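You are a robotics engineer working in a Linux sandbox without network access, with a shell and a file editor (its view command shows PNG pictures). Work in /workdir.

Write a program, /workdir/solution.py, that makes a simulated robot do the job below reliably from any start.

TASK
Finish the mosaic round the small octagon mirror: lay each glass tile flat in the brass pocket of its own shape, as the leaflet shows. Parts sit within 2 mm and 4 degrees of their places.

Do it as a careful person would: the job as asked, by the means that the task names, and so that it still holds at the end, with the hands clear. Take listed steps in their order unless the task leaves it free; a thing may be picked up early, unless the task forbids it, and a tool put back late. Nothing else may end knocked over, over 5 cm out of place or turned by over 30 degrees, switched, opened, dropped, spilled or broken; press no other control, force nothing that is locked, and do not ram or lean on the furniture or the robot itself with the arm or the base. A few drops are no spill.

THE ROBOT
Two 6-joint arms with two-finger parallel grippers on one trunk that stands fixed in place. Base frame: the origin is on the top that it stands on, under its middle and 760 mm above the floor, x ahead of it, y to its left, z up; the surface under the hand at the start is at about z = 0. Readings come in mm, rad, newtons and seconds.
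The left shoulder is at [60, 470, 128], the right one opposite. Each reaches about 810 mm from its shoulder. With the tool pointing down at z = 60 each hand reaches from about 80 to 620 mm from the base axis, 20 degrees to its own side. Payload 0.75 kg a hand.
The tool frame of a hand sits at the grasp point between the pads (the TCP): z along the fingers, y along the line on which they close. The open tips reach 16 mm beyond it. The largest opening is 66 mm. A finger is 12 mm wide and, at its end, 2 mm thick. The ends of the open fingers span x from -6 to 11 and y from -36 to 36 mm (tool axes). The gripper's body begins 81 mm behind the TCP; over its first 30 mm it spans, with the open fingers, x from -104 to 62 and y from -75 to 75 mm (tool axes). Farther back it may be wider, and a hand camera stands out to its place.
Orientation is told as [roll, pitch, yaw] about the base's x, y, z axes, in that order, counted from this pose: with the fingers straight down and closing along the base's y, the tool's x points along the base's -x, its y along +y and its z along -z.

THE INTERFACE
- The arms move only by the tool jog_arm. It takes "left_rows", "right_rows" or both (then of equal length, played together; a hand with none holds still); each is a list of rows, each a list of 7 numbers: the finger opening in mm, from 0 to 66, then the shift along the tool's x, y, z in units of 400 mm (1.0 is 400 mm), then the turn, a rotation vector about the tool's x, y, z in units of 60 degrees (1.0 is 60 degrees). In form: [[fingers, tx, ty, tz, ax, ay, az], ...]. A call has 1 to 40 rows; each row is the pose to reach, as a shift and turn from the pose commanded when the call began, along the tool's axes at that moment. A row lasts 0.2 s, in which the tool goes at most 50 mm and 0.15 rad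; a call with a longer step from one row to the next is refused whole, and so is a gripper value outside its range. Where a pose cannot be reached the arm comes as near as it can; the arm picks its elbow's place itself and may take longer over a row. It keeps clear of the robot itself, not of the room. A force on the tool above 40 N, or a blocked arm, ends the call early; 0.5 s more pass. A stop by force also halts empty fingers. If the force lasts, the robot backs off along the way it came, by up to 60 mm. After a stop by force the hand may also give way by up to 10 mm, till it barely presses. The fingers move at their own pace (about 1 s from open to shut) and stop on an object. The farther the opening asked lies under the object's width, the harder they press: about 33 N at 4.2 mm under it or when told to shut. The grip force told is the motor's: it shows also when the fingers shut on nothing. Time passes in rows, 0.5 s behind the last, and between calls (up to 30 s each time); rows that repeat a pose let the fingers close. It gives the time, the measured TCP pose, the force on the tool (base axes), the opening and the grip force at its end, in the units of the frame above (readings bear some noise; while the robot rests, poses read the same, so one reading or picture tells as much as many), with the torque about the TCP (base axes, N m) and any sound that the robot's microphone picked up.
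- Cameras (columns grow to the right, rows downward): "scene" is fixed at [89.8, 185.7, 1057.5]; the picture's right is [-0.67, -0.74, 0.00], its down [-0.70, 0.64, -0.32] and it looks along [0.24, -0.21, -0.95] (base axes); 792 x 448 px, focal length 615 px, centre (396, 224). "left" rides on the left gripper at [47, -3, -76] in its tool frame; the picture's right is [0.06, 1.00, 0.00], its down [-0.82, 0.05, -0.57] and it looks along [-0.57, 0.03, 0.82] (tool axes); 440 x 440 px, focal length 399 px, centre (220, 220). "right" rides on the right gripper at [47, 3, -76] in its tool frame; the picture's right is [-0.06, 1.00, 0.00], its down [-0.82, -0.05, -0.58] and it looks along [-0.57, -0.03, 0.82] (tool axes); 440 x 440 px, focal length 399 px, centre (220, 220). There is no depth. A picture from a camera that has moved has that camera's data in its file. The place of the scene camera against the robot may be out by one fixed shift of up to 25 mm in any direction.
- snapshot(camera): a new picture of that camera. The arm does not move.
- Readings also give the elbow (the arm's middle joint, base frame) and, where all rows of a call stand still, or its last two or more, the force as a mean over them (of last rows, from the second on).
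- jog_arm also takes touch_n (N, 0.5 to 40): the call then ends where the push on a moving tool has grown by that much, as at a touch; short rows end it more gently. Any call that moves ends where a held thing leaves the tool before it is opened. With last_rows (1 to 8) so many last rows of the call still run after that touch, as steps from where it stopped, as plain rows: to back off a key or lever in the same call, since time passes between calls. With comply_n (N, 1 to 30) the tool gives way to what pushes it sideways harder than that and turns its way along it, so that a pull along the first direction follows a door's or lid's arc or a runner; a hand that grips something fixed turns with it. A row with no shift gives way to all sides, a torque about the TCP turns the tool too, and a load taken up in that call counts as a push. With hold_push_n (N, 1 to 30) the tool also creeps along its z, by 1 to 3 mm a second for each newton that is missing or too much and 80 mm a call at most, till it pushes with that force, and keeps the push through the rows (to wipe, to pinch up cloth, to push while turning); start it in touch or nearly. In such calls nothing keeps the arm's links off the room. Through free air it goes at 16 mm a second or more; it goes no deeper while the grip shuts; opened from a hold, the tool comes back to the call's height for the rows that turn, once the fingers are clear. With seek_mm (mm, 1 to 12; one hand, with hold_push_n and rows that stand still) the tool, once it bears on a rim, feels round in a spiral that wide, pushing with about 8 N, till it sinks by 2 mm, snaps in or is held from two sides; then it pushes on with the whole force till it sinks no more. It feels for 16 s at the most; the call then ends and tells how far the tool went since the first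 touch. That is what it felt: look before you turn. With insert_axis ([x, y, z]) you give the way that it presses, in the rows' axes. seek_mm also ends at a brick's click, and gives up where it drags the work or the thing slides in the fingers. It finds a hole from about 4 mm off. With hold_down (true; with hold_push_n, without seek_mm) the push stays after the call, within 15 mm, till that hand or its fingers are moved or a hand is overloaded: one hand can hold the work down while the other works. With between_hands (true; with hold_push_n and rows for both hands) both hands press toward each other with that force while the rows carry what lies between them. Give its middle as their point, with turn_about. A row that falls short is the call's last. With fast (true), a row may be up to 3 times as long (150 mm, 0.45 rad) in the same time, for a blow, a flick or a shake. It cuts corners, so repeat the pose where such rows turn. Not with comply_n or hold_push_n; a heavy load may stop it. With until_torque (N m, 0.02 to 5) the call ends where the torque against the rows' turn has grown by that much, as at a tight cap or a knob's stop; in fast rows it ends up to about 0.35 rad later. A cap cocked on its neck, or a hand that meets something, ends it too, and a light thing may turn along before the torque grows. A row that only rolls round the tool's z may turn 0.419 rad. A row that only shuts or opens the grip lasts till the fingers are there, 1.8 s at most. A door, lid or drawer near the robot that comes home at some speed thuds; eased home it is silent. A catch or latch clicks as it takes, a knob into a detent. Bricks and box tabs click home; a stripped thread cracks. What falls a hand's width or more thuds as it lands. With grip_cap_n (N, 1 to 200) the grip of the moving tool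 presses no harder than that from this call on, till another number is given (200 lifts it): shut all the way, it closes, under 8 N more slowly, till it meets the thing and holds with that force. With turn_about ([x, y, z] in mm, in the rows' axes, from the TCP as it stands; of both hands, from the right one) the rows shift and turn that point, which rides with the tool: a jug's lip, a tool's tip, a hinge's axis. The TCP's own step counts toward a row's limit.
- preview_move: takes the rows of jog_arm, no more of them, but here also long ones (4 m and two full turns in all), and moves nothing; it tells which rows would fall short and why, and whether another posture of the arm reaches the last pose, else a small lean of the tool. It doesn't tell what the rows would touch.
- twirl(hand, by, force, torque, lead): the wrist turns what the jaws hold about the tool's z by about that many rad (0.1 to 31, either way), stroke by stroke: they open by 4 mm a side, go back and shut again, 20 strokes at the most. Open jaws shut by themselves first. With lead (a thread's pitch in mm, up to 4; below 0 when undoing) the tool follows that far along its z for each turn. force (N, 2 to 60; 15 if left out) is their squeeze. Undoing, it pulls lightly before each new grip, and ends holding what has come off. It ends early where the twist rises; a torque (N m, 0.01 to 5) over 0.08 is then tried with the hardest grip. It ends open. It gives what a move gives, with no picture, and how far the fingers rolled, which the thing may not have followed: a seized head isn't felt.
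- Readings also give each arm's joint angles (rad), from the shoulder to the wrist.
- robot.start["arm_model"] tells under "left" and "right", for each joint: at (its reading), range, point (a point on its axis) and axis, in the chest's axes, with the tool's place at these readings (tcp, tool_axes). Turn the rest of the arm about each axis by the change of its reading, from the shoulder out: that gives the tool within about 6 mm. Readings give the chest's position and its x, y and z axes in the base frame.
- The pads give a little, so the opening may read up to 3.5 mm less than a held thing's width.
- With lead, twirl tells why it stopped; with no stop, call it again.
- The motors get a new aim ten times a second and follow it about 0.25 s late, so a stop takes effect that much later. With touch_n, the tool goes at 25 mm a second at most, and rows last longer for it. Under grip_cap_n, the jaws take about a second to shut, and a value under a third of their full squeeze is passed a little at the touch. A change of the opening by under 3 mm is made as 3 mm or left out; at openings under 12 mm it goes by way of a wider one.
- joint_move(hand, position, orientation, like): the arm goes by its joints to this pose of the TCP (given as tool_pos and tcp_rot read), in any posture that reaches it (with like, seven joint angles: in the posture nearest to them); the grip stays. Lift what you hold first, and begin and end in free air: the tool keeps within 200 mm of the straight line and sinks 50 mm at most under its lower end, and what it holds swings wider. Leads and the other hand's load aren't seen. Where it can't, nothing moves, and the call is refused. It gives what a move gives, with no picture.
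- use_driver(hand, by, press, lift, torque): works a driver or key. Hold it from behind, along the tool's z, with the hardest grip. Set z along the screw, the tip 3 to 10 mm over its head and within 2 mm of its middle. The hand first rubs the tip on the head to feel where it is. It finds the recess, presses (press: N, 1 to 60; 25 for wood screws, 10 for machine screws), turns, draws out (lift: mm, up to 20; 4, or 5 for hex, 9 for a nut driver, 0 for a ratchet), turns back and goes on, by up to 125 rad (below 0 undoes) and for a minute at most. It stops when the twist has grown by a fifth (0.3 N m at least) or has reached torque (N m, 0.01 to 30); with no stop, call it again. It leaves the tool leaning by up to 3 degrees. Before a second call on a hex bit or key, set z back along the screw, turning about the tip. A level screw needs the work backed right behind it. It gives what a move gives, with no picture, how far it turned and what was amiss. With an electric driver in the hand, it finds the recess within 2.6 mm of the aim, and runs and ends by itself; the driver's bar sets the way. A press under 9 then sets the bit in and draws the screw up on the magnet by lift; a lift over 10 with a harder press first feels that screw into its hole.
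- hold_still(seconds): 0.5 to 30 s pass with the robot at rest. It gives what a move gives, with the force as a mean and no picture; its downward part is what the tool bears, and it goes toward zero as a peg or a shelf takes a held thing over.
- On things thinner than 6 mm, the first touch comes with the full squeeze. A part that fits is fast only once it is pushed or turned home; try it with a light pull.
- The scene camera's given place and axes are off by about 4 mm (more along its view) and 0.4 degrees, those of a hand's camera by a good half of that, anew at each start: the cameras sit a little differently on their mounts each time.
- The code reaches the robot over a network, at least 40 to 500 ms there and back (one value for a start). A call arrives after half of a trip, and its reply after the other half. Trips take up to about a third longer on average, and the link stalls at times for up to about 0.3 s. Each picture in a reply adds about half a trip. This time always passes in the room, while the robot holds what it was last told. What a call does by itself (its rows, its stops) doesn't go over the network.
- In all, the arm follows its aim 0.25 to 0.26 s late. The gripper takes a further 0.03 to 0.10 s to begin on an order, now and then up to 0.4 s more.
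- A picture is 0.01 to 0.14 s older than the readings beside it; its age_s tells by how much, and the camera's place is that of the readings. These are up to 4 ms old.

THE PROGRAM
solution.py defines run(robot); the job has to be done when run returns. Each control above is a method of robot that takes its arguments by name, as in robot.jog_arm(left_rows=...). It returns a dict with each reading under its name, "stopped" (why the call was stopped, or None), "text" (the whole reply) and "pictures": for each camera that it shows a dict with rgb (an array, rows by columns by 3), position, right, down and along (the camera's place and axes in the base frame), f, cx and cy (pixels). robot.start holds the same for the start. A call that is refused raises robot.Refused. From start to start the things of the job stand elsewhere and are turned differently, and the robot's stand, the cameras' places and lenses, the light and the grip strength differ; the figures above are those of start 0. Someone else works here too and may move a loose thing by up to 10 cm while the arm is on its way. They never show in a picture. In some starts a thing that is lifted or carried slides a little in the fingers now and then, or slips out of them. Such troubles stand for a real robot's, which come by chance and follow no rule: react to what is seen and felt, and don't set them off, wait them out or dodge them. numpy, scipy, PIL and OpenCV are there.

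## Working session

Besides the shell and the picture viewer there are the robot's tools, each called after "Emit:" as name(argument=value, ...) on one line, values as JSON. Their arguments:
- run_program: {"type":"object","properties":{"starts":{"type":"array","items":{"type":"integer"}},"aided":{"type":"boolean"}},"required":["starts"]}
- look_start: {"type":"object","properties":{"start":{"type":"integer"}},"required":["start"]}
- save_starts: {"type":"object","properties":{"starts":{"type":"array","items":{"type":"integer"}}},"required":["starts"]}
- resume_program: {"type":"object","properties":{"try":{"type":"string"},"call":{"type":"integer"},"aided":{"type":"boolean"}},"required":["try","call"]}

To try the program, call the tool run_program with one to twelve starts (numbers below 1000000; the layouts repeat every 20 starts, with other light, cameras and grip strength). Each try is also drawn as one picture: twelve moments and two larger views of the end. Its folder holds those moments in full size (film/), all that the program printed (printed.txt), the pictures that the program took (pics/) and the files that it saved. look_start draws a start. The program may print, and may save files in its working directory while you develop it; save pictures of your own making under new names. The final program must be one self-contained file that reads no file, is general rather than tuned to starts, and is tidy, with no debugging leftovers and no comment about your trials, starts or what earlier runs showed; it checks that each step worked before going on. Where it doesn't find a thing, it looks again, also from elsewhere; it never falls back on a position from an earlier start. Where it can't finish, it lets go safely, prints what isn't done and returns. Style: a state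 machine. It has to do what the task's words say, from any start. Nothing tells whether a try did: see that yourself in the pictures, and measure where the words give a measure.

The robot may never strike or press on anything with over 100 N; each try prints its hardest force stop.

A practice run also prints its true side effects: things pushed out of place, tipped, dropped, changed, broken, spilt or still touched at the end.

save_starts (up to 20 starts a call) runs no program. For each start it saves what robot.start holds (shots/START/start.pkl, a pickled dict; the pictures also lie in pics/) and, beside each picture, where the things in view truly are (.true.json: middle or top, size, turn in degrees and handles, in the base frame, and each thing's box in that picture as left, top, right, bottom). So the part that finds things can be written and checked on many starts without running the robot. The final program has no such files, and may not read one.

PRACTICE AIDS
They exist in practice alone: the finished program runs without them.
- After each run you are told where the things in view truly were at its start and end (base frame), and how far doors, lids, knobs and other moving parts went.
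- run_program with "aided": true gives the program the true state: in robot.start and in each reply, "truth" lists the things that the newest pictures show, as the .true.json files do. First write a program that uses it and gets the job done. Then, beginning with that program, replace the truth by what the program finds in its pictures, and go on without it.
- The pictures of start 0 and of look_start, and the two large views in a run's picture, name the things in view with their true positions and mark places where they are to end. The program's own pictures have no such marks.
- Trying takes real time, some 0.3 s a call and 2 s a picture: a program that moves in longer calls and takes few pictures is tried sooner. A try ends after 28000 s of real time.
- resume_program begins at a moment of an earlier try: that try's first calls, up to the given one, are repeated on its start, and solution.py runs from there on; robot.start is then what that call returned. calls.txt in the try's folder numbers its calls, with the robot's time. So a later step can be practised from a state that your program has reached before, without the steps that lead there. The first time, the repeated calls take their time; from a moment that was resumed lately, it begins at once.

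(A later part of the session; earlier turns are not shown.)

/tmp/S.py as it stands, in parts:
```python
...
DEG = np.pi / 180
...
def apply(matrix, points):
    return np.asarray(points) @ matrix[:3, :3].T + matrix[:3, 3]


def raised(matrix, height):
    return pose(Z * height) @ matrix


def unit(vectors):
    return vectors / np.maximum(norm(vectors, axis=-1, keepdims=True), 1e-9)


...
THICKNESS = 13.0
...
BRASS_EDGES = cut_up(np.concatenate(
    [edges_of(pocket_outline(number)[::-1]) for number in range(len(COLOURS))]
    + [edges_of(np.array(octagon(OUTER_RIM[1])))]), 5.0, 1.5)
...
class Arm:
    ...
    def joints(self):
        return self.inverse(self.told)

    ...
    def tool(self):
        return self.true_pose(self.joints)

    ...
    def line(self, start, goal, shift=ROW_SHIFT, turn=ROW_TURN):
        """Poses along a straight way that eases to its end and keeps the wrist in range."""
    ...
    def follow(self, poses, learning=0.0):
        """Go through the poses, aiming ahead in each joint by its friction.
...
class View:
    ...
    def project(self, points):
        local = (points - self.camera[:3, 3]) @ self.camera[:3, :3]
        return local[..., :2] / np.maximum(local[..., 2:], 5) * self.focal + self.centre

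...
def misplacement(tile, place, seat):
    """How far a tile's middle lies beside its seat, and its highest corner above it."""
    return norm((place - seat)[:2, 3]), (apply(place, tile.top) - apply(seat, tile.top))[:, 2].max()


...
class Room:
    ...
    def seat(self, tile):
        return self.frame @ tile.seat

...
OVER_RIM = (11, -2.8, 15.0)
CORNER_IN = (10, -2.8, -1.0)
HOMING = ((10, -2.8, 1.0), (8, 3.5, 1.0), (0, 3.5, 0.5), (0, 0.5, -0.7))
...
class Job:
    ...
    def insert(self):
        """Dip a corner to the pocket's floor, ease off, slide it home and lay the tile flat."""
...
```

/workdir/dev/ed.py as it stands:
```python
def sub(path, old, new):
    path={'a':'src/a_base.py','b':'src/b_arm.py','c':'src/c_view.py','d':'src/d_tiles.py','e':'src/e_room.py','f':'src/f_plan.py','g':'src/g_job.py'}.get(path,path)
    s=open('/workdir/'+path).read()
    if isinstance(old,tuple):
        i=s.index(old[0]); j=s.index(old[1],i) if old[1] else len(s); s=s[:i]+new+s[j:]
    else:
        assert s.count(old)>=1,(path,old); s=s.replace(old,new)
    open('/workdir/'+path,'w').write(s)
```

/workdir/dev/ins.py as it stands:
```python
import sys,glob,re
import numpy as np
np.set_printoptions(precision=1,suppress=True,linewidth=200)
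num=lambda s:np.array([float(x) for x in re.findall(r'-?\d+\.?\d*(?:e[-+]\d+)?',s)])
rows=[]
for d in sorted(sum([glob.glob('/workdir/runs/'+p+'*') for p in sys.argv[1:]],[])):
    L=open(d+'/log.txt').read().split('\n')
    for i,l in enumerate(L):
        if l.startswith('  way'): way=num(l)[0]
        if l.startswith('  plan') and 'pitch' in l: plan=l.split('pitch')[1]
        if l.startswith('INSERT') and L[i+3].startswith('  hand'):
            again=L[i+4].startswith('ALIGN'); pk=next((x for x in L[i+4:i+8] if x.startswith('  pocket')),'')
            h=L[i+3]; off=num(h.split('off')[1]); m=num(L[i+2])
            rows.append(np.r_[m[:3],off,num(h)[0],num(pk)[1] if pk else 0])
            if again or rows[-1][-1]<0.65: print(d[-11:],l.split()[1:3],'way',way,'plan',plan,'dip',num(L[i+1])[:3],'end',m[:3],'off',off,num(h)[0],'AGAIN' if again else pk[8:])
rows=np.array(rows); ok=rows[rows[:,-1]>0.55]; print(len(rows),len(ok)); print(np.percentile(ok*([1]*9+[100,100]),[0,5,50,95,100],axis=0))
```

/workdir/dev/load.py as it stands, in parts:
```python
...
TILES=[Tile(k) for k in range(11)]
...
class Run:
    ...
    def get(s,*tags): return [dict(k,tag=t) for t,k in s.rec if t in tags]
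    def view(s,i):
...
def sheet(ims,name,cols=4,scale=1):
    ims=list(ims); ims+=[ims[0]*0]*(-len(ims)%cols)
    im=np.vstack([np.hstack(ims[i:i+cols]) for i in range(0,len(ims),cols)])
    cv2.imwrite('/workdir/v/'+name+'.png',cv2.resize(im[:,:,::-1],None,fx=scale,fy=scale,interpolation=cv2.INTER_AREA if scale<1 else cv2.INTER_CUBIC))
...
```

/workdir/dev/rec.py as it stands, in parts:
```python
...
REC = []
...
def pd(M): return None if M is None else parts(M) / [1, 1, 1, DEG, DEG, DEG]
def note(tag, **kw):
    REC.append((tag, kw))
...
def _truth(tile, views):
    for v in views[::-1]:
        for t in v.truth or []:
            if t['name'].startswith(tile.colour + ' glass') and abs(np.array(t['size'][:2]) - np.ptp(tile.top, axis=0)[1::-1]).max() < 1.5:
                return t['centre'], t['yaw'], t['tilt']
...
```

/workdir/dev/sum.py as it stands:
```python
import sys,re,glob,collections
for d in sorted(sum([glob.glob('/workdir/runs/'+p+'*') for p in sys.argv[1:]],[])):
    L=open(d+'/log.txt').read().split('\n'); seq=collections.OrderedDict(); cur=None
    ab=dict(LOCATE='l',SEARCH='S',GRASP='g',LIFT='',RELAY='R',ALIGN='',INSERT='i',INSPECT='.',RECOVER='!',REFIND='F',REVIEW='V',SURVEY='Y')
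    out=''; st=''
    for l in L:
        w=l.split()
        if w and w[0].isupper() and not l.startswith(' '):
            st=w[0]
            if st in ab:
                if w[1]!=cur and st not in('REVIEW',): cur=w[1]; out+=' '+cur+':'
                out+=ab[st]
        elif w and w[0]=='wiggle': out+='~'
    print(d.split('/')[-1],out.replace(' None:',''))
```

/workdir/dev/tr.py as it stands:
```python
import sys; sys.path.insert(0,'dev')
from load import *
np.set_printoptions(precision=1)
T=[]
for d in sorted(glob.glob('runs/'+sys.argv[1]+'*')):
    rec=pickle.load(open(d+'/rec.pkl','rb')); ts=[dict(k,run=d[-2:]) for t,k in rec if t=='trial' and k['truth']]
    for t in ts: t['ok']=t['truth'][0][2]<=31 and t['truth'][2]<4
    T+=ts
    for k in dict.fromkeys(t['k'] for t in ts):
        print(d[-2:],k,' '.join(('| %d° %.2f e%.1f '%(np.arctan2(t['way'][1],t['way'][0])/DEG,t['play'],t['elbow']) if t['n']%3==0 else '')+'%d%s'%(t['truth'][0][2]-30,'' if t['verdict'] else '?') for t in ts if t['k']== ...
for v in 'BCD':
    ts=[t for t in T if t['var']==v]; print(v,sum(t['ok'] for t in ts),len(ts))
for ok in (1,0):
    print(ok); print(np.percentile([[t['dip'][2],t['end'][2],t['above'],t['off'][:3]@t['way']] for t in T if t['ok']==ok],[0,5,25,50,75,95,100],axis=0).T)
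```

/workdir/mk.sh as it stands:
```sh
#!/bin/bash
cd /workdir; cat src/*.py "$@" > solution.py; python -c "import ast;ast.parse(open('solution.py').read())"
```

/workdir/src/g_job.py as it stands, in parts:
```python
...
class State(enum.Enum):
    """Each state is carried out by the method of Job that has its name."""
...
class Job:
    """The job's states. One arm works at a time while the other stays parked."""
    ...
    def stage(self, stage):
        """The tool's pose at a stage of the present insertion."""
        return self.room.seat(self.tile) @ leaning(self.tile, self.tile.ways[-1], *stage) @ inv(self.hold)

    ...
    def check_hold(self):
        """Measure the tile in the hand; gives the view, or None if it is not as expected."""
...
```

Emit:
run_program(starts=[60,62,64,65])

```text
start 60: the program ran to its end; ended at 783 s after 462 calls; force stops 0; side effects: none; picture: runs/012_start60/film.png
truly, at the start (base frame, mm): small octagon mirror middle [338.0, 0.0, 18.0], turned -90.0 degrees; blue glass tile middle [378.0, -189.0, 16.0], turned 16.0 degrees; teal glass tile middle [278.0, -269.0, 16.0], turned -20.0 degrees; purple glass tile middle [441.0, 199.0, 16.0], turned -152.0 degrees; white glass tile middle [233.0, -172.0, 16.0], turned -145.0 degrees; green glass tile middle [486.0, 300.0, 16.0], turned 157.0 degrees; blue glass tile middle [339.0, 204.0, 16.0], turned 155.0 degrees; yellow glass tile middle [432.0, -359.0, 16.0], turned -56.0 degrees; purple glass tile middle [486.0, 100.0, 16.0], turned -15.0 degrees; teal glass tile middle [484.0, -102.0, 16.0], turned -150.0 degrees; green glass tile middle [152.0, 14.0, 10.0], turned -132.0 degrees; mosaic work board middle [350.0, 0.0, 5.0], turned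 -90.0 degrees; leaflet middle [630.0, 0.0, 133.0], turned -90.0 degrees
truly, at the end (base frame, mm): small octagon mirror middle [337.0, 0.0, 18.0], turned -90.0 degrees; blue glass tile middle [353.0, -76.0, 30.0], turned -90.0 degrees; yellow glass tile middle [392.0, -61.0, 30.0], turned -90.0 degrees; teal glass tile middle [406.0, -14.0, 30.0], turned -89.0 degrees; purple glass tile middle [402.0, 36.0, 30.0], turned -90.0 degrees; white glass tile middle [377.0, 72.0, 30.0], turned -90.0 degrees; green glass tile middle [326.0, 80.0, 30.0], turned -90.0 degrees; blue glass tile middle [278.0, 69.0, 30.0], turned -90.0 degrees; yellow glass tile middle [254.0, 32.0, 30.0], turned -89.0 degrees; purple glass tile middle [249.0, -5.0, 30.0], turned -89.0 degrees; teal glass tile middle [259.0, -44.0, 30.0], turned -90.0 degrees; green glass tile middle [293.0, -75.0, 30.0], turned -90.0 degrees; laptop middle [422.0, -704.0, 8.0], turned -78.0 degrees; laptop lid middle [568.0, -673.0, 120.0], turned to 110.1 degrees (shut 0.0, open 125.0); mosaic work board middle [350.0, 0.0, 5.0], turned -90.0 degrees; rust skirt middle [434.0, 770.0, 9.0], its own corners (two of the hem, then the upper outer ends) [[221.0, 1014.0, 5.0], [221.0, 527.0, 1.0], [659.0, 595.0, 5.0], [660.0, 944.0, 6.0]], the middle of its top edge [659.0, 780.0, 3.0], 100% lying open
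truly, parts that move: laptop lid turns from 0 (shut) to 125 (open) degrees: 110.1 at the start, 110.1 to 110.1 on the way, 110.1 at the end
All tiles lie in their pockets.
cpu 58

start 62: the program ran to its end; ended at 932 s after 478 calls; force stops 0; side effects: none; picture: runs/012_start62/film.png
truly, at the start (base frame, mm): small octagon mirror middle [338.0, 0.0, 18.0], turned -90.0 degrees; blue glass tile middle [469.0, -228.0, 16.0], turned 140.0 degrees; yellow glass tile middle [428.0, 296.0, 16.0], turned -19.0 degrees; teal glass tile middle [318.0, -304.0, 16.0], turned 134.0 degrees; purple glass tile middle [392.0, 385.0, 16.0], turned -92.0 degrees; white glass tile middle [200.0, -194.0, 16.0], turned 39.0 degrees; green glass tile middle [305.0, 403.0, 16.0], turned -166.0 degrees; blue glass tile middle [406.0, 199.0, 16.0], turned 88.0 degrees; yellow glass tile middle [435.0, -341.0, 16.0], turned -161.0 degrees; purple glass tile middle [485.0, 393.0, 16.0], turned 163.0 degrees; teal glass tile middle [484.0, -102.0, 16.0], turned -150.0 degrees; green glass tile middle [148.0, 87.0, 7.0], turned -1.0 degrees; mosaic work board middle [350.0, 0.0, 5.0], turned -90.0 degrees; leaflet middle [630.0, 0.0, 133.0], turned -90.0 degrees
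truly, at the end (base frame, mm): small octagon mirror middle [337.0, 0.0, 18.0], turned -90.0 degrees; blue glass tile middle [353.0, -75.0, 30.0], turned -90.0 degrees; yellow glass tile middle [392.0, -61.0, 30.0], turned -90.0 degrees; teal glass tile middle [407.0, -14.0, 30.0], turned -90.0 degrees; purple glass tile middle [402.0, 36.0, 30.0], turned -90.0 degrees; white glass tile middle [377.0, 72.0, 30.0], turned -91.0 degrees; green glass tile middle [325.0, 80.0, 30.0], turned -90.0 degrees; blue glass tile middle [277.0, 69.0, 30.0], turned -90.0 degrees; yellow glass tile middle [254.0, 31.0, 30.0], turned -90.0 degrees; purple glass tile middle [249.0, -4.0, 30.0], turned -91.0 degrees; teal glass tile middle [259.0, -44.0, 30.0], turned -90.0 degrees; green glass tile middle [292.0, -75.0, 30.0], turned -90.0 degrees; laptop middle [422.0, -704.0, 8.0], turned -78.0 degrees; laptop lid middle [568.0, -673.0, 120.0], turned to 110.1 degrees (shut 0.0, open 125.0); mosaic work board middle [350.0, 0.0, 5.0], turned -90.0 degrees; rust skirt middle [434.0, 770.0, 9.0], its own corners (two of the hem, then the upper outer ends) [[221.0, 1014.0, 5.0], [221.0, 527.0, 1.0], [659.0, 595.0, 5.0], [660.0, 944.0, 6.0]], the middle of its top edge [659.0, 780.0, 3.0], 100% lying open
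truly, parts that move: laptop lid turns from 0 (shut) to 125 (open) degrees: 110.1 at the start, 110.1 to 110.1 on the way, 110.1 at the end
All tiles lie in their pockets.
cpu 61

start 64: the program ran to its end; ended at 1129 s after 594 calls; force stops 0; side effects: none; picture: runs/012_start64/film.png
truly, at the start (base frame, mm): small octagon mirror middle [338.0, 0.0, 18.0], turned -90.0 degrees; blue glass tile middle [389.0, -176.0, 16.0], turned -102.0 degrees; yellow glass tile middle [319.0, 387.0, 16.0], turned -36.0 degrees; teal glass tile middle [267.0, -400.0, 16.0], turned 38.0 degrees; purple glass tile middle [449.0, 171.0, 16.0], turned 170.0 degrees; white glass tile middle [180.0, -221.0, 16.0], turned 165.0 degrees; blue glass tile middle [317.0, 201.0, 16.0], turned 120.0 degrees; yellow glass tile middle [499.0, -346.0, 16.0], turned -174.0 degrees; purple glass tile middle [486.0, 100.0, 16.0], turned -15.0 degrees; teal glass tile middle [484.0, -102.0, 16.0], turned -150.0 degrees; green glass tile middle [192.0, 170.0, 16.0], turned 145.0 degrees; mosaic work board middle [350.0, 0.0, 5.0], turned -90.0 degrees; leaflet middle [630.0, 0.0, 133.0], turned -90.0 degrees
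truly, at the end (base frame, mm): small octagon mirror middle [337.0, -2.0, 18.0], turned -90.0 degrees; blue glass tile middle [351.0, -78.0, 30.0], turned -91.0 degrees; yellow glass tile middle [392.0, -63.0, 30.0], turned -90.0 degrees; teal glass tile middle [406.0, -17.0, 30.0], turned -91.0 degrees; purple glass tile middle [402.0, 34.0, 30.0], turned -90.0 degrees; white glass tile middle [377.0, 70.0, 30.0], turned -89.0 degrees; green glass tile middle [326.0, 78.0, 30.0], turned -90.0 degrees; blue glass tile middle [278.0, 67.0, 30.0], turned -90.0 degrees; yellow glass tile middle [254.0, 30.0, 30.0], turned -91.0 degrees; purple glass tile middle [249.0, -6.0, 30.0], turned -90.0 degrees; teal glass tile middle [259.0, -45.0, 30.0], turned -90.0 degrees; green glass tile middle [291.0, -76.0, 30.0], turned -90.0 degrees; laptop middle [422.0, -704.0, 8.0], turned -78.0 degrees; laptop lid middle [568.0, -673.0, 120.0], turned to 110.1 degrees (shut 0.0, open 125.0); mosaic work board middle [350.0, 0.0, 5.0], turned -90.0 degrees; rust skirt middle [434.0, 770.0, 9.0], its own corners (two of the hem, then the upper outer ends) [[221.0, 1014.0, 5.0], [221.0, 527.0, 1.0], [659.0, 595.0, 5.0], [660.0, 944.0, 6.0]], the middle of its top edge [659.0, 780.0, 3.0], 100% lying open
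truly, parts that move: laptop lid turns from 0 (shut) to 125 (open) degrees: 110.1 at the start, 110.1 to 110.1 on the way, 110.1 at the end; iron heat dial turns from 0 (shut) to 270 (open) degrees: 0 at the start, 0 to 0 on the way, 0 at the end
Stopped in ALIGN: stopped in row 11 (left hand): the held thing left the tool; the commanded pose is now the measured one
All tiles lie in their pockets.
cpu 76

start 65: the program ran to its end; ended at 852 s after 484 calls; force stops 0; side effects: none; picture: runs/012_start65/film.png
truly, at the start (base frame, mm): small octagon mirror middle [338.0, -100.0, 18.0], turned -90.0 degrees; blue glass tile middle [399.0, -270.0, 16.0], turned 91.0 degrees; yellow glass tile middle [342.0, 289.0, 16.0], turned 153.0 degrees; teal glass tile middle [253.0, -408.0, 16.0], turned 130.0 degrees; purple glass tile middle [430.0, 83.0, 16.0], turned -64.0 degrees; white glass tile middle [156.0, -162.0, 11.0], turned -165.0 degrees; green glass tile middle [470.0, 278.0, 16.0], turned -22.0 degrees; blue glass tile middle [317.0, 101.0, 16.0], turned 120.0 degrees; yellow glass tile middle [367.0, -401.0, 16.0], turned 129.0 degrees; purple glass tile middle [486.0, 0.0, 16.0], turned -15.0 degrees; teal glass tile middle [484.0, -202.0, 16.0], turned -150.0 degrees; green glass tile middle [137.0, 39.0, 7.0], turned 4.0 degrees; mosaic work board middle [350.0, -100.0, 5.0], turned -90.0 degrees; leaflet middle [630.0, -100.0, 133.0], turned -90.0 degrees
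truly, at the end (base frame, mm): small octagon mirror middle [336.0, -96.0, 18.0], turned -91.0 degrees; blue glass tile middle [349.0, -171.0, 30.0], turned -91.0 degrees; yellow glass tile middle [390.0, -158.0, 30.0], turned -91.0 degrees; teal glass tile middle [406.0, -111.0, 30.0], turned -91.0 degrees; purple glass tile middle [402.0, -61.0, 30.0], turned -92.0 degrees; white glass tile middle [377.0, -26.0, 30.0], turned -91.0 degrees; green glass tile middle [326.0, -15.0, 30.0], turned -90.0 degrees; blue glass tile middle [278.0, -25.0, 30.0], turned -91.0 degrees; yellow glass tile middle [253.0, -63.0, 30.0], turned -92.0 degrees; purple glass tile middle [249.0, -99.0, 30.0], turned -90.0 degrees; teal glass tile middle [258.0, -138.0, 30.0], turned -91.0 degrees; green glass tile middle [290.0, -170.0, 30.0], turned -91.0 degrees; mosaic work board middle [350.0, -100.0, 5.0], turned -90.0 degrees; rust skirt middle [434.0, 670.0, 9.0], its own corners (two of the hem, then the upper outer ends) [[221.0, 914.0, 5.0], [221.0, 427.0, 1.0], [659.0, 495.0, 5.0], [659.0, 844.0, 6.0]], the middle of its top edge [659.0, 680.0, 3.0], 100% lying open; ironing pad middle [435.0, 670.0, 4.0], turned -90.0 degrees; leaflet middle [630.0, -100.0, 133.0], turned -90.0 degrees
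truly, parts that move: iron heat dial turns from 0 (shut) to 270 (open) degrees: 0 at the start, 0 to 0 on the way, 0 at the end; laptop lid turns from 0 (shut) to 125 (open) degrees: 110.1 at the start, 110.1 to 110.1 on the way, 110.1 at the end; lint roller's sticky roll turns from 0 (shut) to 360 (open) degrees: 0 at the start, 0 to 0 on the way, 0 at the end
All tiles lie in their pockets.
cpu 64
```

```bash
cd /workdir; python dev/sum.py 012; python dev/ins.py 012 | head -30
```

```text
012_start60 Y 8:lgiii. 9:lgRlgi. 10:lgi. 0:lgi. 1:lgi. 2:lgii. 3:lgi. 4:lgii. 5:lgi. 7:lgi. 6:lgi.V
012_start62 Y 8:lgllgii. 9:lgRlgii. 10:lgi. 0:lgi. 1:lgii. 2:lgi. 3:lgi. 4:lgi. 5:lgii. 7:lgi. 6:lgi.V
012_start64 Y 8:lgii. 9:lgRlgi. 10:lgi. 0:lgi.lgi.lglgi. 1:lg!lgi!Rlgi. 2:lgi. 3:lgi. 4:lgi. 5:lgi. 7:lgiii.lgi. 6:lglgi.V
012_start65 Y 8:lgi. 9:lgRlgi. 10:lgi. 0:lglgi. 1:lgi. 2:lgi. 3:lgi. 4:lgi. 5:lgii. 7:lgi. 6:lgiii.lgi.V
012_start60 ['8', 'right'] way 130.0 plan  0.0 w 42.6 58.6 dip [-0.6 -0.5  0.1] end [-0.3  1.5  4.7] off [-1.2  2.2  2.5  1.4 -4.7 -0. ] 0.84 AGAIN
012_start60 ['8', 'right'] way -145.0 plan  0.0 w 42.6 58.6 dip [-0.1  0.4 -0. ] end [-0.1 -0.2  3.1] off [-1.6 -1.   4.4 -0.2  1.4 -0.1] 0.8 AGAIN
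012_start60 ['2', 'left'] way 35.0 plan  0.0 w 42.6 58.6 dip [-0.  -0.5  0.6] end [2.4 0.3 3.9] off [ 2.8  1.7  3.6 -0.  -1.  -0.2] 0.79 AGAIN
012_start60 ['4', 'right'] way 120.0 plan  0.0 w 53.09 66.0 dip [-0.4 -1.5  0.3] end [0.8 1.5 4.3] off [ 0.1  2.2  4.2  0.3 -0.3 -0.1] 0.82 AGAIN
012_start62 ['8', 'right'] way 130.0 plan  0.0 w 42.6 58.6 dip [ 0.  -0.6 -0.6] end [-1.5  2.5  4. ] off [-1.   2.   3.9  0.5  0.5  1. ] 0.77 AGAIN
012_start62 ['9', 'right'] way -100.0 plan  0.0 w 42.6 58.6 dip [-0.1 -0.6  1.2] end [ 0.7 -2.1  3.4] off [ 0.3 -2.8  4.4 -0.1  0.1 -0.4] 0.81 AGAIN
012_start62 ['1', 'right'] way -120.0 plan  40.0 w 42.6 58.6 dip [ 0.2 -0.2  3. ] end [ 0.6 -1.3  1.9] off [-0.2 -1.9  3.5  0.1 -0.1 -0.2] 0.84 AGAIN
012_start62 ['5', 'left'] way 125.0 plan  0.0 w 42.6 58.6 dip [-1.1  0.7  1. ] end [0.  0.7 4. ] off [ 0.   2.1  4.3 -1.5  0.3  0.1] 0.88 AGAIN
012_start64 ['8', 'right'] way 130.0 plan  0.0 w 42.6 58.6 dip [ 0.1  0.2 -0.1] end [0.4 0.1 3.3] off [ 0.1  0.8  2.4  0.1 -0.1  0.1] 0.77 AGAIN
012_start64 ['0', 'left'] way 60.0 plan  0.0 w 42.6 58.6 dip [-0.2  0.2  2. ] end [0.7 0.9 0.1] off [ 0.6  1.4  1.3 -0.6 -0.6 -0.1] 0.65  0 0.12 None
012_start64 ['0', 'left'] way 160.0 plan  0.0 w 42.6 58.6 dip [-0.4 -0.6  2.2] end [-0.8 -0.1  0.9] off [-0.5  0.   1.7 -1.9 -0.8 -0.3] 0.72  0 0.02 None
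012_start64 ['1', 'left'] way -120.0 plan  20.0 w 42.6 58.6 dip [-0.3 -1.   1.6] end [-1.4 -2.5  3. ] off [-2.  -3.2  4.3 -0.3 -0.4 -0.2] 0.83 AGAIN
012_start64 ['7', 'left'] way -175.0 plan  10.0 w 42.6 58.6 dip [-0.  -0.6  2.6] end [-2.4 -1.1  1.7] off [-2.8 -0.7  2.8 -0.1 -0.3 -0.3] 0.75 AGAIN
012_start64 ['7', 'left'] way 65.0 plan  10.0 w 42.6 58.6 dip [ 0.1 -0.2  2.5] end [1.5 0.5 1. ] off [ 0.7  1.9  2.8  0.6 -0.7  0.4] 0.73 AGAIN
012_start64 ['7', 'left'] way -175.0 plan  10.0 w 42.6 58.6 dip [-0.4  0.5  3.2] end [-2.6 -0.8  1.6] off [-3.1 -0.7  2.8 -0.1 -0.  -0.3] 0.75  7 -0.23 None
012_start65 ['5', 'left'] way -125.0 plan  30.0 w 42.6 58.6 dip [-0.8  0.5 -0.1] end [-0.1 -1.   2.6] off [-0.5 -0.8  1.9 -1.  -0.5  0. ] 0.79 AGAIN
012_start65 ['6', 'right'] way -10.0 plan  0.0 w 42.6 58.6 dip [0.1 0.7 0.6] end [ 3.4 -0.1  4.3] off [ 2.5 -0.4  4.3  1.   0.2  0.3] 0.82 AGAIN
012_start65 ['6', 'right'] way 165.0 plan  0.0 w 42.6 58.6 dip [-0.2 -0.5  0.6] end [0.8 1.1 2.8] off [-1.   1.   2.9  0.8  0.1  0.4] 0.89 AGAIN
012_start65 ['6', 'right'] way -105.0 plan  0.0 w 42.6 58.6 dip [ 1.6 -0.1  0.9] end [ 1.4 -2.5  3.1] off [-0.  -3.4  3.6  0.1  0.   0. ] 0.84  6 0.32 None
63 44
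[[-1.  -1.3 -0.5 -1.2 -1.7 -2.3 -2.  -5.8 -0.9 63.  68. ]
 [-0.6 -1.2 -0.4 -0.6 -1.4 -1.5 -1.5 -1.2 -0.5 67.3 76. ]
 [ 0.3 -0.3  0.5  0.1 -0.4 -0.1  0.2 -0.2 -0.1 79.  86.5]
 [ 0.9  0.7  2.   1.5  0.8  1.7  1.5  1.3  0.5 90.8 96.8]
 [ 1.   1.2  2.5  1.7  2.3  2.4  1.7  2.3  0.7 91.  98. ]]
```

```bash
cd /workdir && cat > dev/exp_ins.py <<'EOF'

CUR=((14,-2.8,0,1),(12.5,3.2,2.2,1),(11,3.2,-2.2,1),(9.5,3.2,0,1),(5,3.2,0,.8),(0,3.2,0,.5),(0,.5,0,-.7))
LOW=((14,-2.8,0,0.0),(12.5,3.2,2.2,0),(11,3.2,-2.2,-.3),(9.5,3,0,-1),(5,2.5,0,-1.2),(0,2,0,-1.2),(0,.5,0,-.7))
VARIANTS = dict(B=CUR, C=LOW, D=LOW)
_plan_insertion = plan_insertion
def plan_insertion(room, arm, tile, hold):
    global HOMING, VAR
    n = len(tile.ways)
    VAR = 'BCD'[(n + tile.number) % 3] if n < 6 else 'D'; HOMING = VARIANTS[VAR]
    return _plan_insertion(room, arm, tile, hold) if n % 3 == 0 or n >= 6 else tile.ways[-1]
_insert = Job.insert
def _exp_insert(self):
    n = len(self.tile.ways) - 1
    if n >= 6: return _insert(self)
    arm, tile = self.arm, self.tile; way = tile.ways[-1]; seat = self.room.seat(tile)
    corner = tile.top[(tile.top @ way).argmax()] - Z * THICKNESS; axes = np.array([way, np.cross(Z, way), Z]); trace = []
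    def mark():
        p = inv(seat) @ arm.tool @ self.hold
        trace.append(np.r_[axes @ (apply(p, corner) - corner), axes @ pd(p)[3:]])
    mark()
    arm.follow(arm.line(self.stage(OVER_RIM), self.stage(CORNER_IN), 4)); mark()
    floor = (arm.tool - self.stage(CORNER_IN))[2, 3] + CORNER_IN[3]
    stops = [raised(self.stage(stage), min(floor, 2)) for stage in HOMING]
    legs = [arm.line(*leg, 1.5, 1.5 * DEG) for leg in zip(stops, stops[1:])]
    for leg in ([sum(legs, [])] if VAR == 'D' else legs): arm.follow(leg); mark()
    self.check_hold(); mark()
    class V: truth = [k for t, k in REC if t == 'view'][-1]['truth']
    points = tile.pieces[:, 0]; normals = unit(np.cross(tile.pieces[:, 1] - points, Z))
    note('trial', k=tile.number, var=VAR, n=n, way=way, play=(normals @ way)[points @ way > (points @ way).max() - 22].min(), verdict=True, truth=_truth(tile, [V]), trace=trace,
         dip=Z * floor, end=(arm.tool - stops[-1])[:3, 3], elbow=arm.joints[2], off=pd(inv(seat) @ tile.pose), above=misplacement(tile, tile.pose, seat)[1])
    return State.ALIGN
Job.insert = _exp_insert
EOF
grep -n "CORNER_IN\[" src/g_job.py
```

```text
311:        floor = (arm.tool - self.stage(CORNER_IN))[2, 3] + CORNER_IN[2]
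```

```bash
cd /workdir && python - <<'EOF'
import sys; sys.path.insert(0,'dev')
from ed import sub
sub('g','CORNER_IN[2]','CORNER_IN[-1]')
EOF
./mk.sh dev/rec.py dev/exp_ins.py
```

```text
(no output)
```

Emit:
run_program(starts=[60,64], aided=true)

```text
start 60: the program ran to its end; ended at 1869 s after 1235 calls; force stops 0; side effects: none; picture: runs/013_start60/film.png
truly, at the start (base frame, mm): small octagon mirror middle [338.0, 0.0, 18.0], turned -90.0 degrees; blue glass tile middle [378.0, -189.0, 16.0], turned 16.0 degrees; teal glass tile middle [278.0, -269.0, 16.0], turned -20.0 degrees; purple glass tile middle [441.0, 199.0, 16.0], turned -152.0 degrees; white glass tile middle [233.0, -172.0, 16.0], turned -145.0 degrees; green glass tile middle [486.0, 300.0, 16.0], turned 157.0 degrees; blue glass tile middle [339.0, 204.0, 16.0], turned 155.0 degrees; yellow glass tile middle [432.0, -359.0, 16.0], turned -56.0 degrees; purple glass tile middle [486.0, 100.0, 16.0], turned -15.0 degrees; teal glass tile middle [484.0, -102.0, 16.0], turned -150.0 degrees; green glass tile middle [152.0, 14.0, 10.0], turned -132.0 degrees; mosaic work board middle [350.0, 0.0, 5.0], turned -90.0 degrees; leaflet middle [630.0, 0.0, 133.0], turned -90.0 degrees
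truly, at the end (base frame, mm): small octagon mirror middle [334.0, -6.0, 18.0], turned -92.0 degrees; blue glass tile middle [347.0, -82.0, 30.0], turned -92.0 degrees; yellow glass tile middle [386.0, -68.0, 30.0], turned -92.0 degrees; teal glass tile middle [403.0, -21.0, 30.0], turned -92.0 degrees; purple glass tile middle [399.0, 28.0, 30.0], turned -92.0 degrees; white glass tile middle [376.0, 65.0, 30.0], turned -92.0 degrees; green glass tile middle [324.0, 75.0, 30.0], turned -92.0 degrees; blue glass tile middle [277.0, 66.0, 30.0], turned -92.0 degrees; yellow glass tile middle [252.0, 28.0, 30.0], turned -92.0 degrees; purple glass tile middle [246.0, -8.0, 30.0], turned -92.0 degrees; teal glass tile middle [255.0, -47.0, 30.0], turned -92.0 degrees; green glass tile middle [287.0, -78.0, 30.0], turned -92.0 degrees; laptop middle [422.0, -704.0, 8.0], turned -78.0 degrees; laptop lid middle [568.0, -673.0, 120.0], turned to 110.1 degrees (shut 0.0, open 125.0); mosaic work board middle [350.0, 0.0, 5.0], turned -90.0 degrees; rust skirt middle [434.0, 770.0, 9.0], its own corners (two of the hem, then the upper outer ends) [[221.0, 1014.0, 5.0], [221.0, 527.0, 1.0], [659.0, 595.0, 5.0], [660.0, 944.0, 6.0]], the middle of its top edge [659.0, 780.0, 3.0], 100% lying open
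truly, parts that move: laptop lid turns from 0 (shut) to 125 (open) degrees: 110.1 at the start, 110.1 to 110.1 on the way, 110.1 at the end
All tiles lie in their pockets.
cpu 85

start 64: the program ran to its end; ended at 2168 s after 1228 calls; force stops 0; side effects: none; picture: runs/013_start64/film.png
truly, at the start (base frame, mm): small octagon mirror middle [338.0, 0.0, 18.0], turned -90.0 degrees; blue glass tile middle [389.0, -176.0, 16.0], turned -102.0 degrees; yellow glass tile middle [319.0, 387.0, 16.0], turned -36.0 degrees; teal glass tile middle [267.0, -400.0, 16.0], turned 38.0 degrees; purple glass tile middle [449.0, 171.0, 16.0], turned 170.0 degrees; white glass tile middle [180.0, -221.0, 16.0], turned 165.0 degrees; blue glass tile middle [317.0, 201.0, 16.0], turned 120.0 degrees; yellow glass tile middle [499.0, -346.0, 16.0], turned -174.0 degrees; purple glass tile middle [486.0, 100.0, 16.0], turned -15.0 degrees; teal glass tile middle [484.0, -102.0, 16.0], turned -150.0 degrees; green glass tile middle [192.0, 170.0, 16.0], turned 145.0 degrees; mosaic work board middle [350.0, 0.0, 5.0], turned -90.0 degrees; leaflet middle [630.0, 0.0, 133.0], turned -90.0 degrees
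truly, at the end (base frame, mm): small octagon mirror middle [334.0, -3.0, 18.0], turned -93.0 degrees; blue glass tile middle [344.0, -80.0, 30.0], turned -94.0 degrees; yellow glass tile middle [385.0, -67.0, 30.0], turned -94.0 degrees; teal glass tile middle [403.0, -20.0, 30.0], turned -93.0 degrees; purple glass tile middle [400.0, 29.0, 30.0], turned -94.0 degrees; white glass tile middle [377.0, 67.0, 30.0], turned -94.0 degrees; green glass tile middle [327.0, 78.0, 30.0], turned -93.0 degrees; blue glass tile middle [280.0, 70.0, 30.0], turned -94.0 degrees; yellow glass tile middle [253.0, 34.0, 30.0], turned -93.0 degrees; purple glass tile middle [247.0, -3.0, 30.0], turned -94.0 degrees; teal glass tile middle [253.0, -41.0, 30.0], turned -94.0 degrees; green glass tile middle [284.0, -74.0, 30.0], turned -93.0 degrees; laptop middle [422.0, -704.0, 8.0], turned -78.0 degrees; laptop lid middle [568.0, -673.0, 120.0], turned to 110.1 degrees (shut 0.0, open 125.0); mosaic work board middle [350.0, -1.0, 5.0], turned -90.0 degrees; rust skirt middle [434.0, 770.0, 9.0], its own corners (two of the hem, then the upper outer ends) [[221.0, 1014.0, 5.0], [221.0, 527.0, 1.0], [659.0, 595.0, 5.0], [660.0, 944.0, 6.0]], the middle of its top edge [659.0, 780.0, 3.0], 100% lying open
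truly, parts that move: laptop lid turns from 0 (shut) to 125 (open) degrees: 110.1 at the start, 110.1 to 110.1 on the way, 110.1 at the end; iron heat dial turns from 0 (shut) to 270 (open) degrees: 0 at the start, 0 to 0 on the way, 0 at the end
All tiles lie in their pockets.
cpu 103
```

```bash
cd /workdir && cat >> dev/tr.py <<'EOF'
for v in 'BC':
    tr=np.array([t['trace'] for t in T if t['var']==v and t['ok']]); print(v,'along',np.median(tr[:,:,0],0),tr[:,:,0].std(0),'\n  z',np.median(tr[:,:,2],0),tr[:,:,2].std(0),'\n  lean',np.median(tr[:,:,4],0))
for t in T:
    if not t['ok']: tr=np.array(t['trace']); print(t['run'],t['k'],t['var'],t['n'],t['truth'][2],'a',tr[1:,0],'b',tr[1:,1],'z',tr[1:,2])
EOF
python dev/tr.py 013 | sed 's/  */ /g' | head -70
```

```text
60 8 | 130° 0.56 e1.4 0 0 0 | -144° 0.57 e1.4 0 1 0
60 9 | -100° 0.57 e1.2 0 0 0 | 5° 0.54 e1.2 0 1 0
60 10 | -59° 0.50 e0.9 0 0 0 | -160° 0.42 e0.9 0 0 0
60 0 | 59° 0.49 e0.9 4 4 4 | 160° 0.42 e1.0 4 3 4
60 1 | -10° 0.57 e1.8 0 0 2 | -120° 0.49 e1.8 0 0 0
60 2 | 35° 0.57 e1.4 0 0 0 | -35° 0.57 e1.4 1 0 1
60 3 | -170° 0.57 e1.5 0 0 0 | 75° 0.43 e1.5 1 0 0
60 4 | 119° 0.50 e1.1 0 0 0 | -165° 0.48 e1.0 0 0 0
60 5 | 125° 0.57 e1.5 3 4 0 | -125° 0.57 e1.4 0 0 0
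60 7 | -50° 0.56 e1.5 0 0 0 | -175° 0.55 e1.5 0 0 0
60 6 | -10° 0.57 e1.6 0 0 1 | -105° 0.60 e1.6 0 0 0
64 8 | 130° 0.56 e1.4 0 0 0 | -144° 0.57 e1.4 0 0 0
64 9 | -100° 0.57 e1.2 0 0 1 | 5° 0.54 e1.2 3 0 0
64 10 | -59° 0.50 e1.1 1 0 0 | -160° 0.42 e1.1 0 0 0
64 0 | 59° 0.49 e1.0 4 4 4 | 160° 0.42 e1.0 4 4 4
64 1 | -10° 0.57 e1.8 1 1 1 | -120° 0.49 e1.8 4 4 4
64 2 | 35° 0.57 e1.5 0 0 0 | -35° 0.57 e1.4 0 0 0
64 3 | -170° 0.57 e1.5 0 0 0 | 75° 0.43 e1.5 1 0 0
64 4 | -165° 0.48 e1.0 0 0 0 | 119° 0.50 e1.0 4 0 4
64 5 | 125° 0.57 e1.5 0 1 1 | -125° 0.57 e1.4 0 0 0
64 7 | -175° 0.55 e1.0 4 5 4 | 65° 0.45 e1.1 1 1 1
64 6 | -10° 0.57 e1.6 1 0 0 | -105° 0.60 e1.6 0 0 0
B 34 44
C 37 44
D 37 44
1
[[-2.4 -1.6 -1.1 -0.8 -0.4 0. 1. ]
 [-0. 0.1 0.7 1.2 1.6 2.3 3.7]
 [-1.4 -1. -0.3 0. 0.4 1.3 2.1]
 [-1.2 -0.4 0. 0.4 0.7 1.6 2.7]]
0
[[-0.9 -0.6 0.3 1.4 2.2 3.3 8.1]
 [ 1. 1.2 1.6 2.3 3. 4.2 4.4]
 [ 1.6 2.7 2.9 3.4 4.2 5.1 5.4]
 [ 0.4 0.5 1.2 2. 3. 3.5 3.7]]
B along [-2.6 -2.8 -0.6 0.1 0.3 0.7 0.8 0.6 0.4] [0.7 0.6 1. 0.9 0.8 0.7 0.7 0.8 0.8] 
 z [14.8 -0.8 0.3 0.7 0.7 0.9 0.3 -0.3 -0.5] [0.7 0.5 1. 1.1 1.1 1. 1.1 0.5 0.7] 
 lean [14. 14.1 13. 11.3 9.8 5.2 0.3 0. 0.2]
C along [-2.6 -2.9 -0.8 -0. 0.3 0.5 0.6 0.4 0.4] [0.6 0.6 0.9 0.8 0.8 0.8 0.7 0.6 0.6] 
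 z [14.8 -0.7 -0.7 -0.3 -0.5 -0.5 -0.3 -0.2 -0.4] [0.8 0.7 1.1 1.1 1.1 1. 0.6 0.5 1. ] 
 lean [13.9 14. 13. 11.4 9.8 5.2 0.2 -0. 0.2]
60 0 B 0 1 a [-2.2 3.7 4. 4.2 3.9 3.8 1.8 2.1] b [ 1.5 3.5 -2. 2.4 -1. 0.6 -0.3 0.9] z [2. 1.7 2.2 2.5 3.9 2.5 2.7 4.7]
60 0 C 1 1 a [-2.5 1.9 3.2 3.8 4.2 1.9 1.7 1.3] b [ 0.3 3.2 -1.8 0.9 -1.3 -0.6 -0.6 0.4] z [1.9 1.9 2.2 2.2 2.2 2.5 2.5 2.5]
60 0 D 2 1 a [-1.9 3.3 3.6] b [ 0.9 -0.3 1. ] z [1.5 2.3 4.8]
60 0 B 3 1 a [-3.1 1.5 3.5 3.5 3.6 2.9 0.7 1. ] b [ 0.4 1.3 -0.3 -0.3 -0.2 0.3 1.4 1. ] z [0.3 3. 2.5 2.4 2.5 2.7 2.8 2.6]
60 0 C 4 2 a [-3.7 -2. -0.8 -0.8 -0.4 0. -0.1 0.2] b [0.2 1.2 1.1 1.4 1. 1.2 1.1 0.7] z [-0.6 0.6 1.6 1.7 1.5 1.2 1.4 0.9]
60 0 D 5 1 a [-3.2 1.1 1.1] b [-0.4 1.5 1.6] z [1. 3. 2.7]
60 1 B 2 1 a [-2.6 1.2 1.4 1.3 1.6 1.5 0.9 0.9] b [ 0.1 0.1 0.1 -0.1 -0.1 -0.5 -0.5 -0.2] z [1. 2. 1.8 1.9 2. 2.7 1.8 1.6]
60 5 D 0 2 a [-3.4 0.4 0.5] b [1.1 2.5 1.7] z [0. 2.2 2.7]
60 5 B 1 1 a [-3.2 1.7 3. 2.7 2.6 2.7 1.8 1.8] b [1.1 0.2 1.8 1.9 1.9 2. 2. 1.3] z [-0.3 1.7 2.5 2.8 2.6 3.1 3.2 3. ]
64 9 B 3 1 a [-2. 1.3 1.2 1.8 2.3 2.3 1.3 0.8] b [0.6 0.6 0.3 0.6 0.6 1. 0.7 1.4] z [-0.9 0.4 0.5 0.4 0.9 2.4 2.1 2.9]
64 0 B 0 1 a [-2.5 2. 3.7 4.6 4.4 4. 3.3 3.3] b [ 0.9 4. -1.8 1.9 -0.2 -0.2 -1.3 -0.1] z [1.3 1.9 1.6 1.6 1.6 1.8 2.3 3. ]
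64 0 C 1 0 a [-3.5 1.5 3.3 3.2 2.9 3.4 3.2 3.2] b [ 0.2 3.1 -1.8 -0.7 -0.3 -0.2 -0.3 0.5] z [1.3 1.4 1.6 1.4 1.6 1.6 1.6 2.6]
64 0 D 2 0 a [-3.4 3.7 3.7] b [ 0.3 -0.6 0.4] z [1.5 1.9 2.8]
64 0 B 3 1 a [-3.9 0.4 2.9 3.3 3.5 3. 1.2 1. ] b [-0.3 0.8 0.5 0.1 0. 0.5 1.3 1.3] z [-0.6 2.3 2.2 2.1 2.1 2.7 2.9 2.4]
64 0 C 4 1 a [-3.4 1. 3.9 3.4 3.2 2. 1.1 1. ] b [-0.3 0.3 -0.6 -0.3 0.4 1.1 1.4 1.3] z [1.2 1.8 1.5 1.7 1.6 2.5 2.3 2.3]
64 0 D 5 1 a [-4.3 1.4 1.3] b [-0.5 1. 0.8] z [0.3 2.5 2.4]
64 1 C 3 0 a [-2.6 -1.3 0.8 2.4 2.6 2.9 1.4 1.7] b [-0. 3.6 -0.9 -0.3 -0.3 -0.1 0.5 -0.6] z [3.2 1.9 3.8 3.4 3.5 4. 3.9 4.3]
64 1 D 4 1 a [-2.6 2.7 2.8] b [ 0.2 -0.2 -1.3] z [3.2 3.9 4.2]
64 1 B 5 0 a [-3.2 3.5 2.7 3.5 3.3 3.2 2.7 3. ] b [ 0.8 2.8 -1.8 -0.7 0.7 0.3 -0.3 -1.2] z [3.4 3.4 4.5 3.5 4.8 3.5 4. 4. ]
64 4 C 3 1 a [-1.8 2.9 3.3 3.2 2.9 2.9 1.7 2.4] b [-1.2 3.1 -1.5 -1. -0.5 -0.3 -0.2 -0.4] z [8.3 3.9 3.9 3.8 4. 4.3 3.9 3.5]
64 4 B 5 1 a [-2.7 1.6 3.2 3.2 3.4 3.7 2.7 3.3] b [-0.5 1.4 -1.8 -0.3 -0.6 -0.4 -0.1 0.1] z [3.4 3.9 3.9 3.8 3.8 4.1 4.1 3.9]
64 7 C 0 2 a [-3.7 0.5 3.3 2.6 2.6 2.7 2.3 2.3] b [-0.4 0.5 -2.5 -1. -0.6 0.7 1. 0.1] z [2. 1.8 1.7 1.7 1.8 3.4 3.3 3.1]
64 7 D 1 2 a [-2.2 2.7 3.8] b [-0.1 0.1 -1. ] z [1.7 4.1 5.1]
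64 7 B 2 1 a [-1.9 1.1 3.3 3.8 3.7 3.5 2.2 2.9] b [ 0.5 1.1 -2.4 -1.1 -1.1 -0.6 1.9 0.8] z [2.4 2.5 2.2 2.4 2.3 3.2 2.8 3.6]
```

```bash
cd /workdir && cat > /tmp/t4.py <<'EOF'
import sys; sys.path.insert(0,'dev')
from load import *
ims=[]
for name,k,n in (('013_start64',0,0),('013_start60',0,3),('013_start64',7,0)):
    r=Run(name); frame=None; hands=[]
    for t,e in r.rec:
        if t=='frame' and e['out'][1]>max(15,.5*e['out'][2]): frame=e['out'][0]
        if t=='hand': hands.append(e)
        if t=='trial' and e['k']==k and e['n']==n: break
    for h in hands[-2:]:
        v=r.view(h['index']); tile=TILES[k]; s=1.3
        im=cv2.resize(v.rgb,None,fx=s,fy=s,interpolation=cv2.INTER_CUBIC); f=lambda p:((v.project(p)+.5)*s-.5).round().astype(int)
        for q in f(apply(frame,BRASS_EDGES[:,0])): cv2.circle(im,tuple(map(int,q)),1,(0,255,0),-1)
        for q in f(apply(v.tool@h['pose'],tile.pieces[:,0])): cv2.circle(im,tuple(map(int,q)),2,(0,255,255),-1)
        cv2.putText(im,'%s %d %d %.2f'%(name[-2:],k,h['index'],h['share']),(5,560),0,.6,(255,255,0),1); ims.append(im)
        print(name,k,h['index'],pd(h['pose']),v.tiles.get(k,{}).get('centre'),pd(v.frame)[[0,1,5]],pd(frame)[[0,1,5]],pd(r.cal['frame'])[[0,1,5]])
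sheet(ims[::2]+ims[1::2],'a',3,0.9)
EOF
python /tmp/t4.py
```

```text
013_start64 0 133 [-13.84  -0.41  10.53  70.03 165.63  -1.12] [399.0, 31.0, 52.0] [327.    -3.72  -2.  ] [333.84  -1.65  -1.49] [336.1    2.51   0.24]
013_start64 0 134 [-13.48  -0.9    9.85  69.91 165.33  -1.53] [402.0, 34.0, 34.0] [327.    -3.72  -2.  ] [333.84  -1.65  -1.49] [336.1    2.51   0.24]
013_start60 0 145 [ -13.66   -1.03   10.13  -69.67 -165.4     2.6 ] [400.0, 31.0, 51.0] [327.01  -4.58  -3.  ] [328.07 -11.65  -3.24] [331.68  -6.86  -0.66]
013_start60 0 146 [-13.71  -1.15  10.05  69.67 165.82  -2.44] [399.0, 29.0, 34.0] [327.01  -4.58  -3.  ] [328.07 -11.65  -3.24] [331.68  -6.86  -0.66]
013_start64 7 311 [ -18.46    1.9    14.82  -66.52 -158.4     8.84] [287.0, -76.0, 52.0] [328.    -5.72  -2.  ] [333.93  -3.22  -1.85] [336.1    2.51   0.24]
013_start64 7 312 [ -18.84    1.85   15.77  -65.21 -157.28    9.66] [284.0, -78.0, 34.0] [328.    -5.72  -2.  ] [333.93  -3.22  -1.85] [336.1    2.51   0.24]
```

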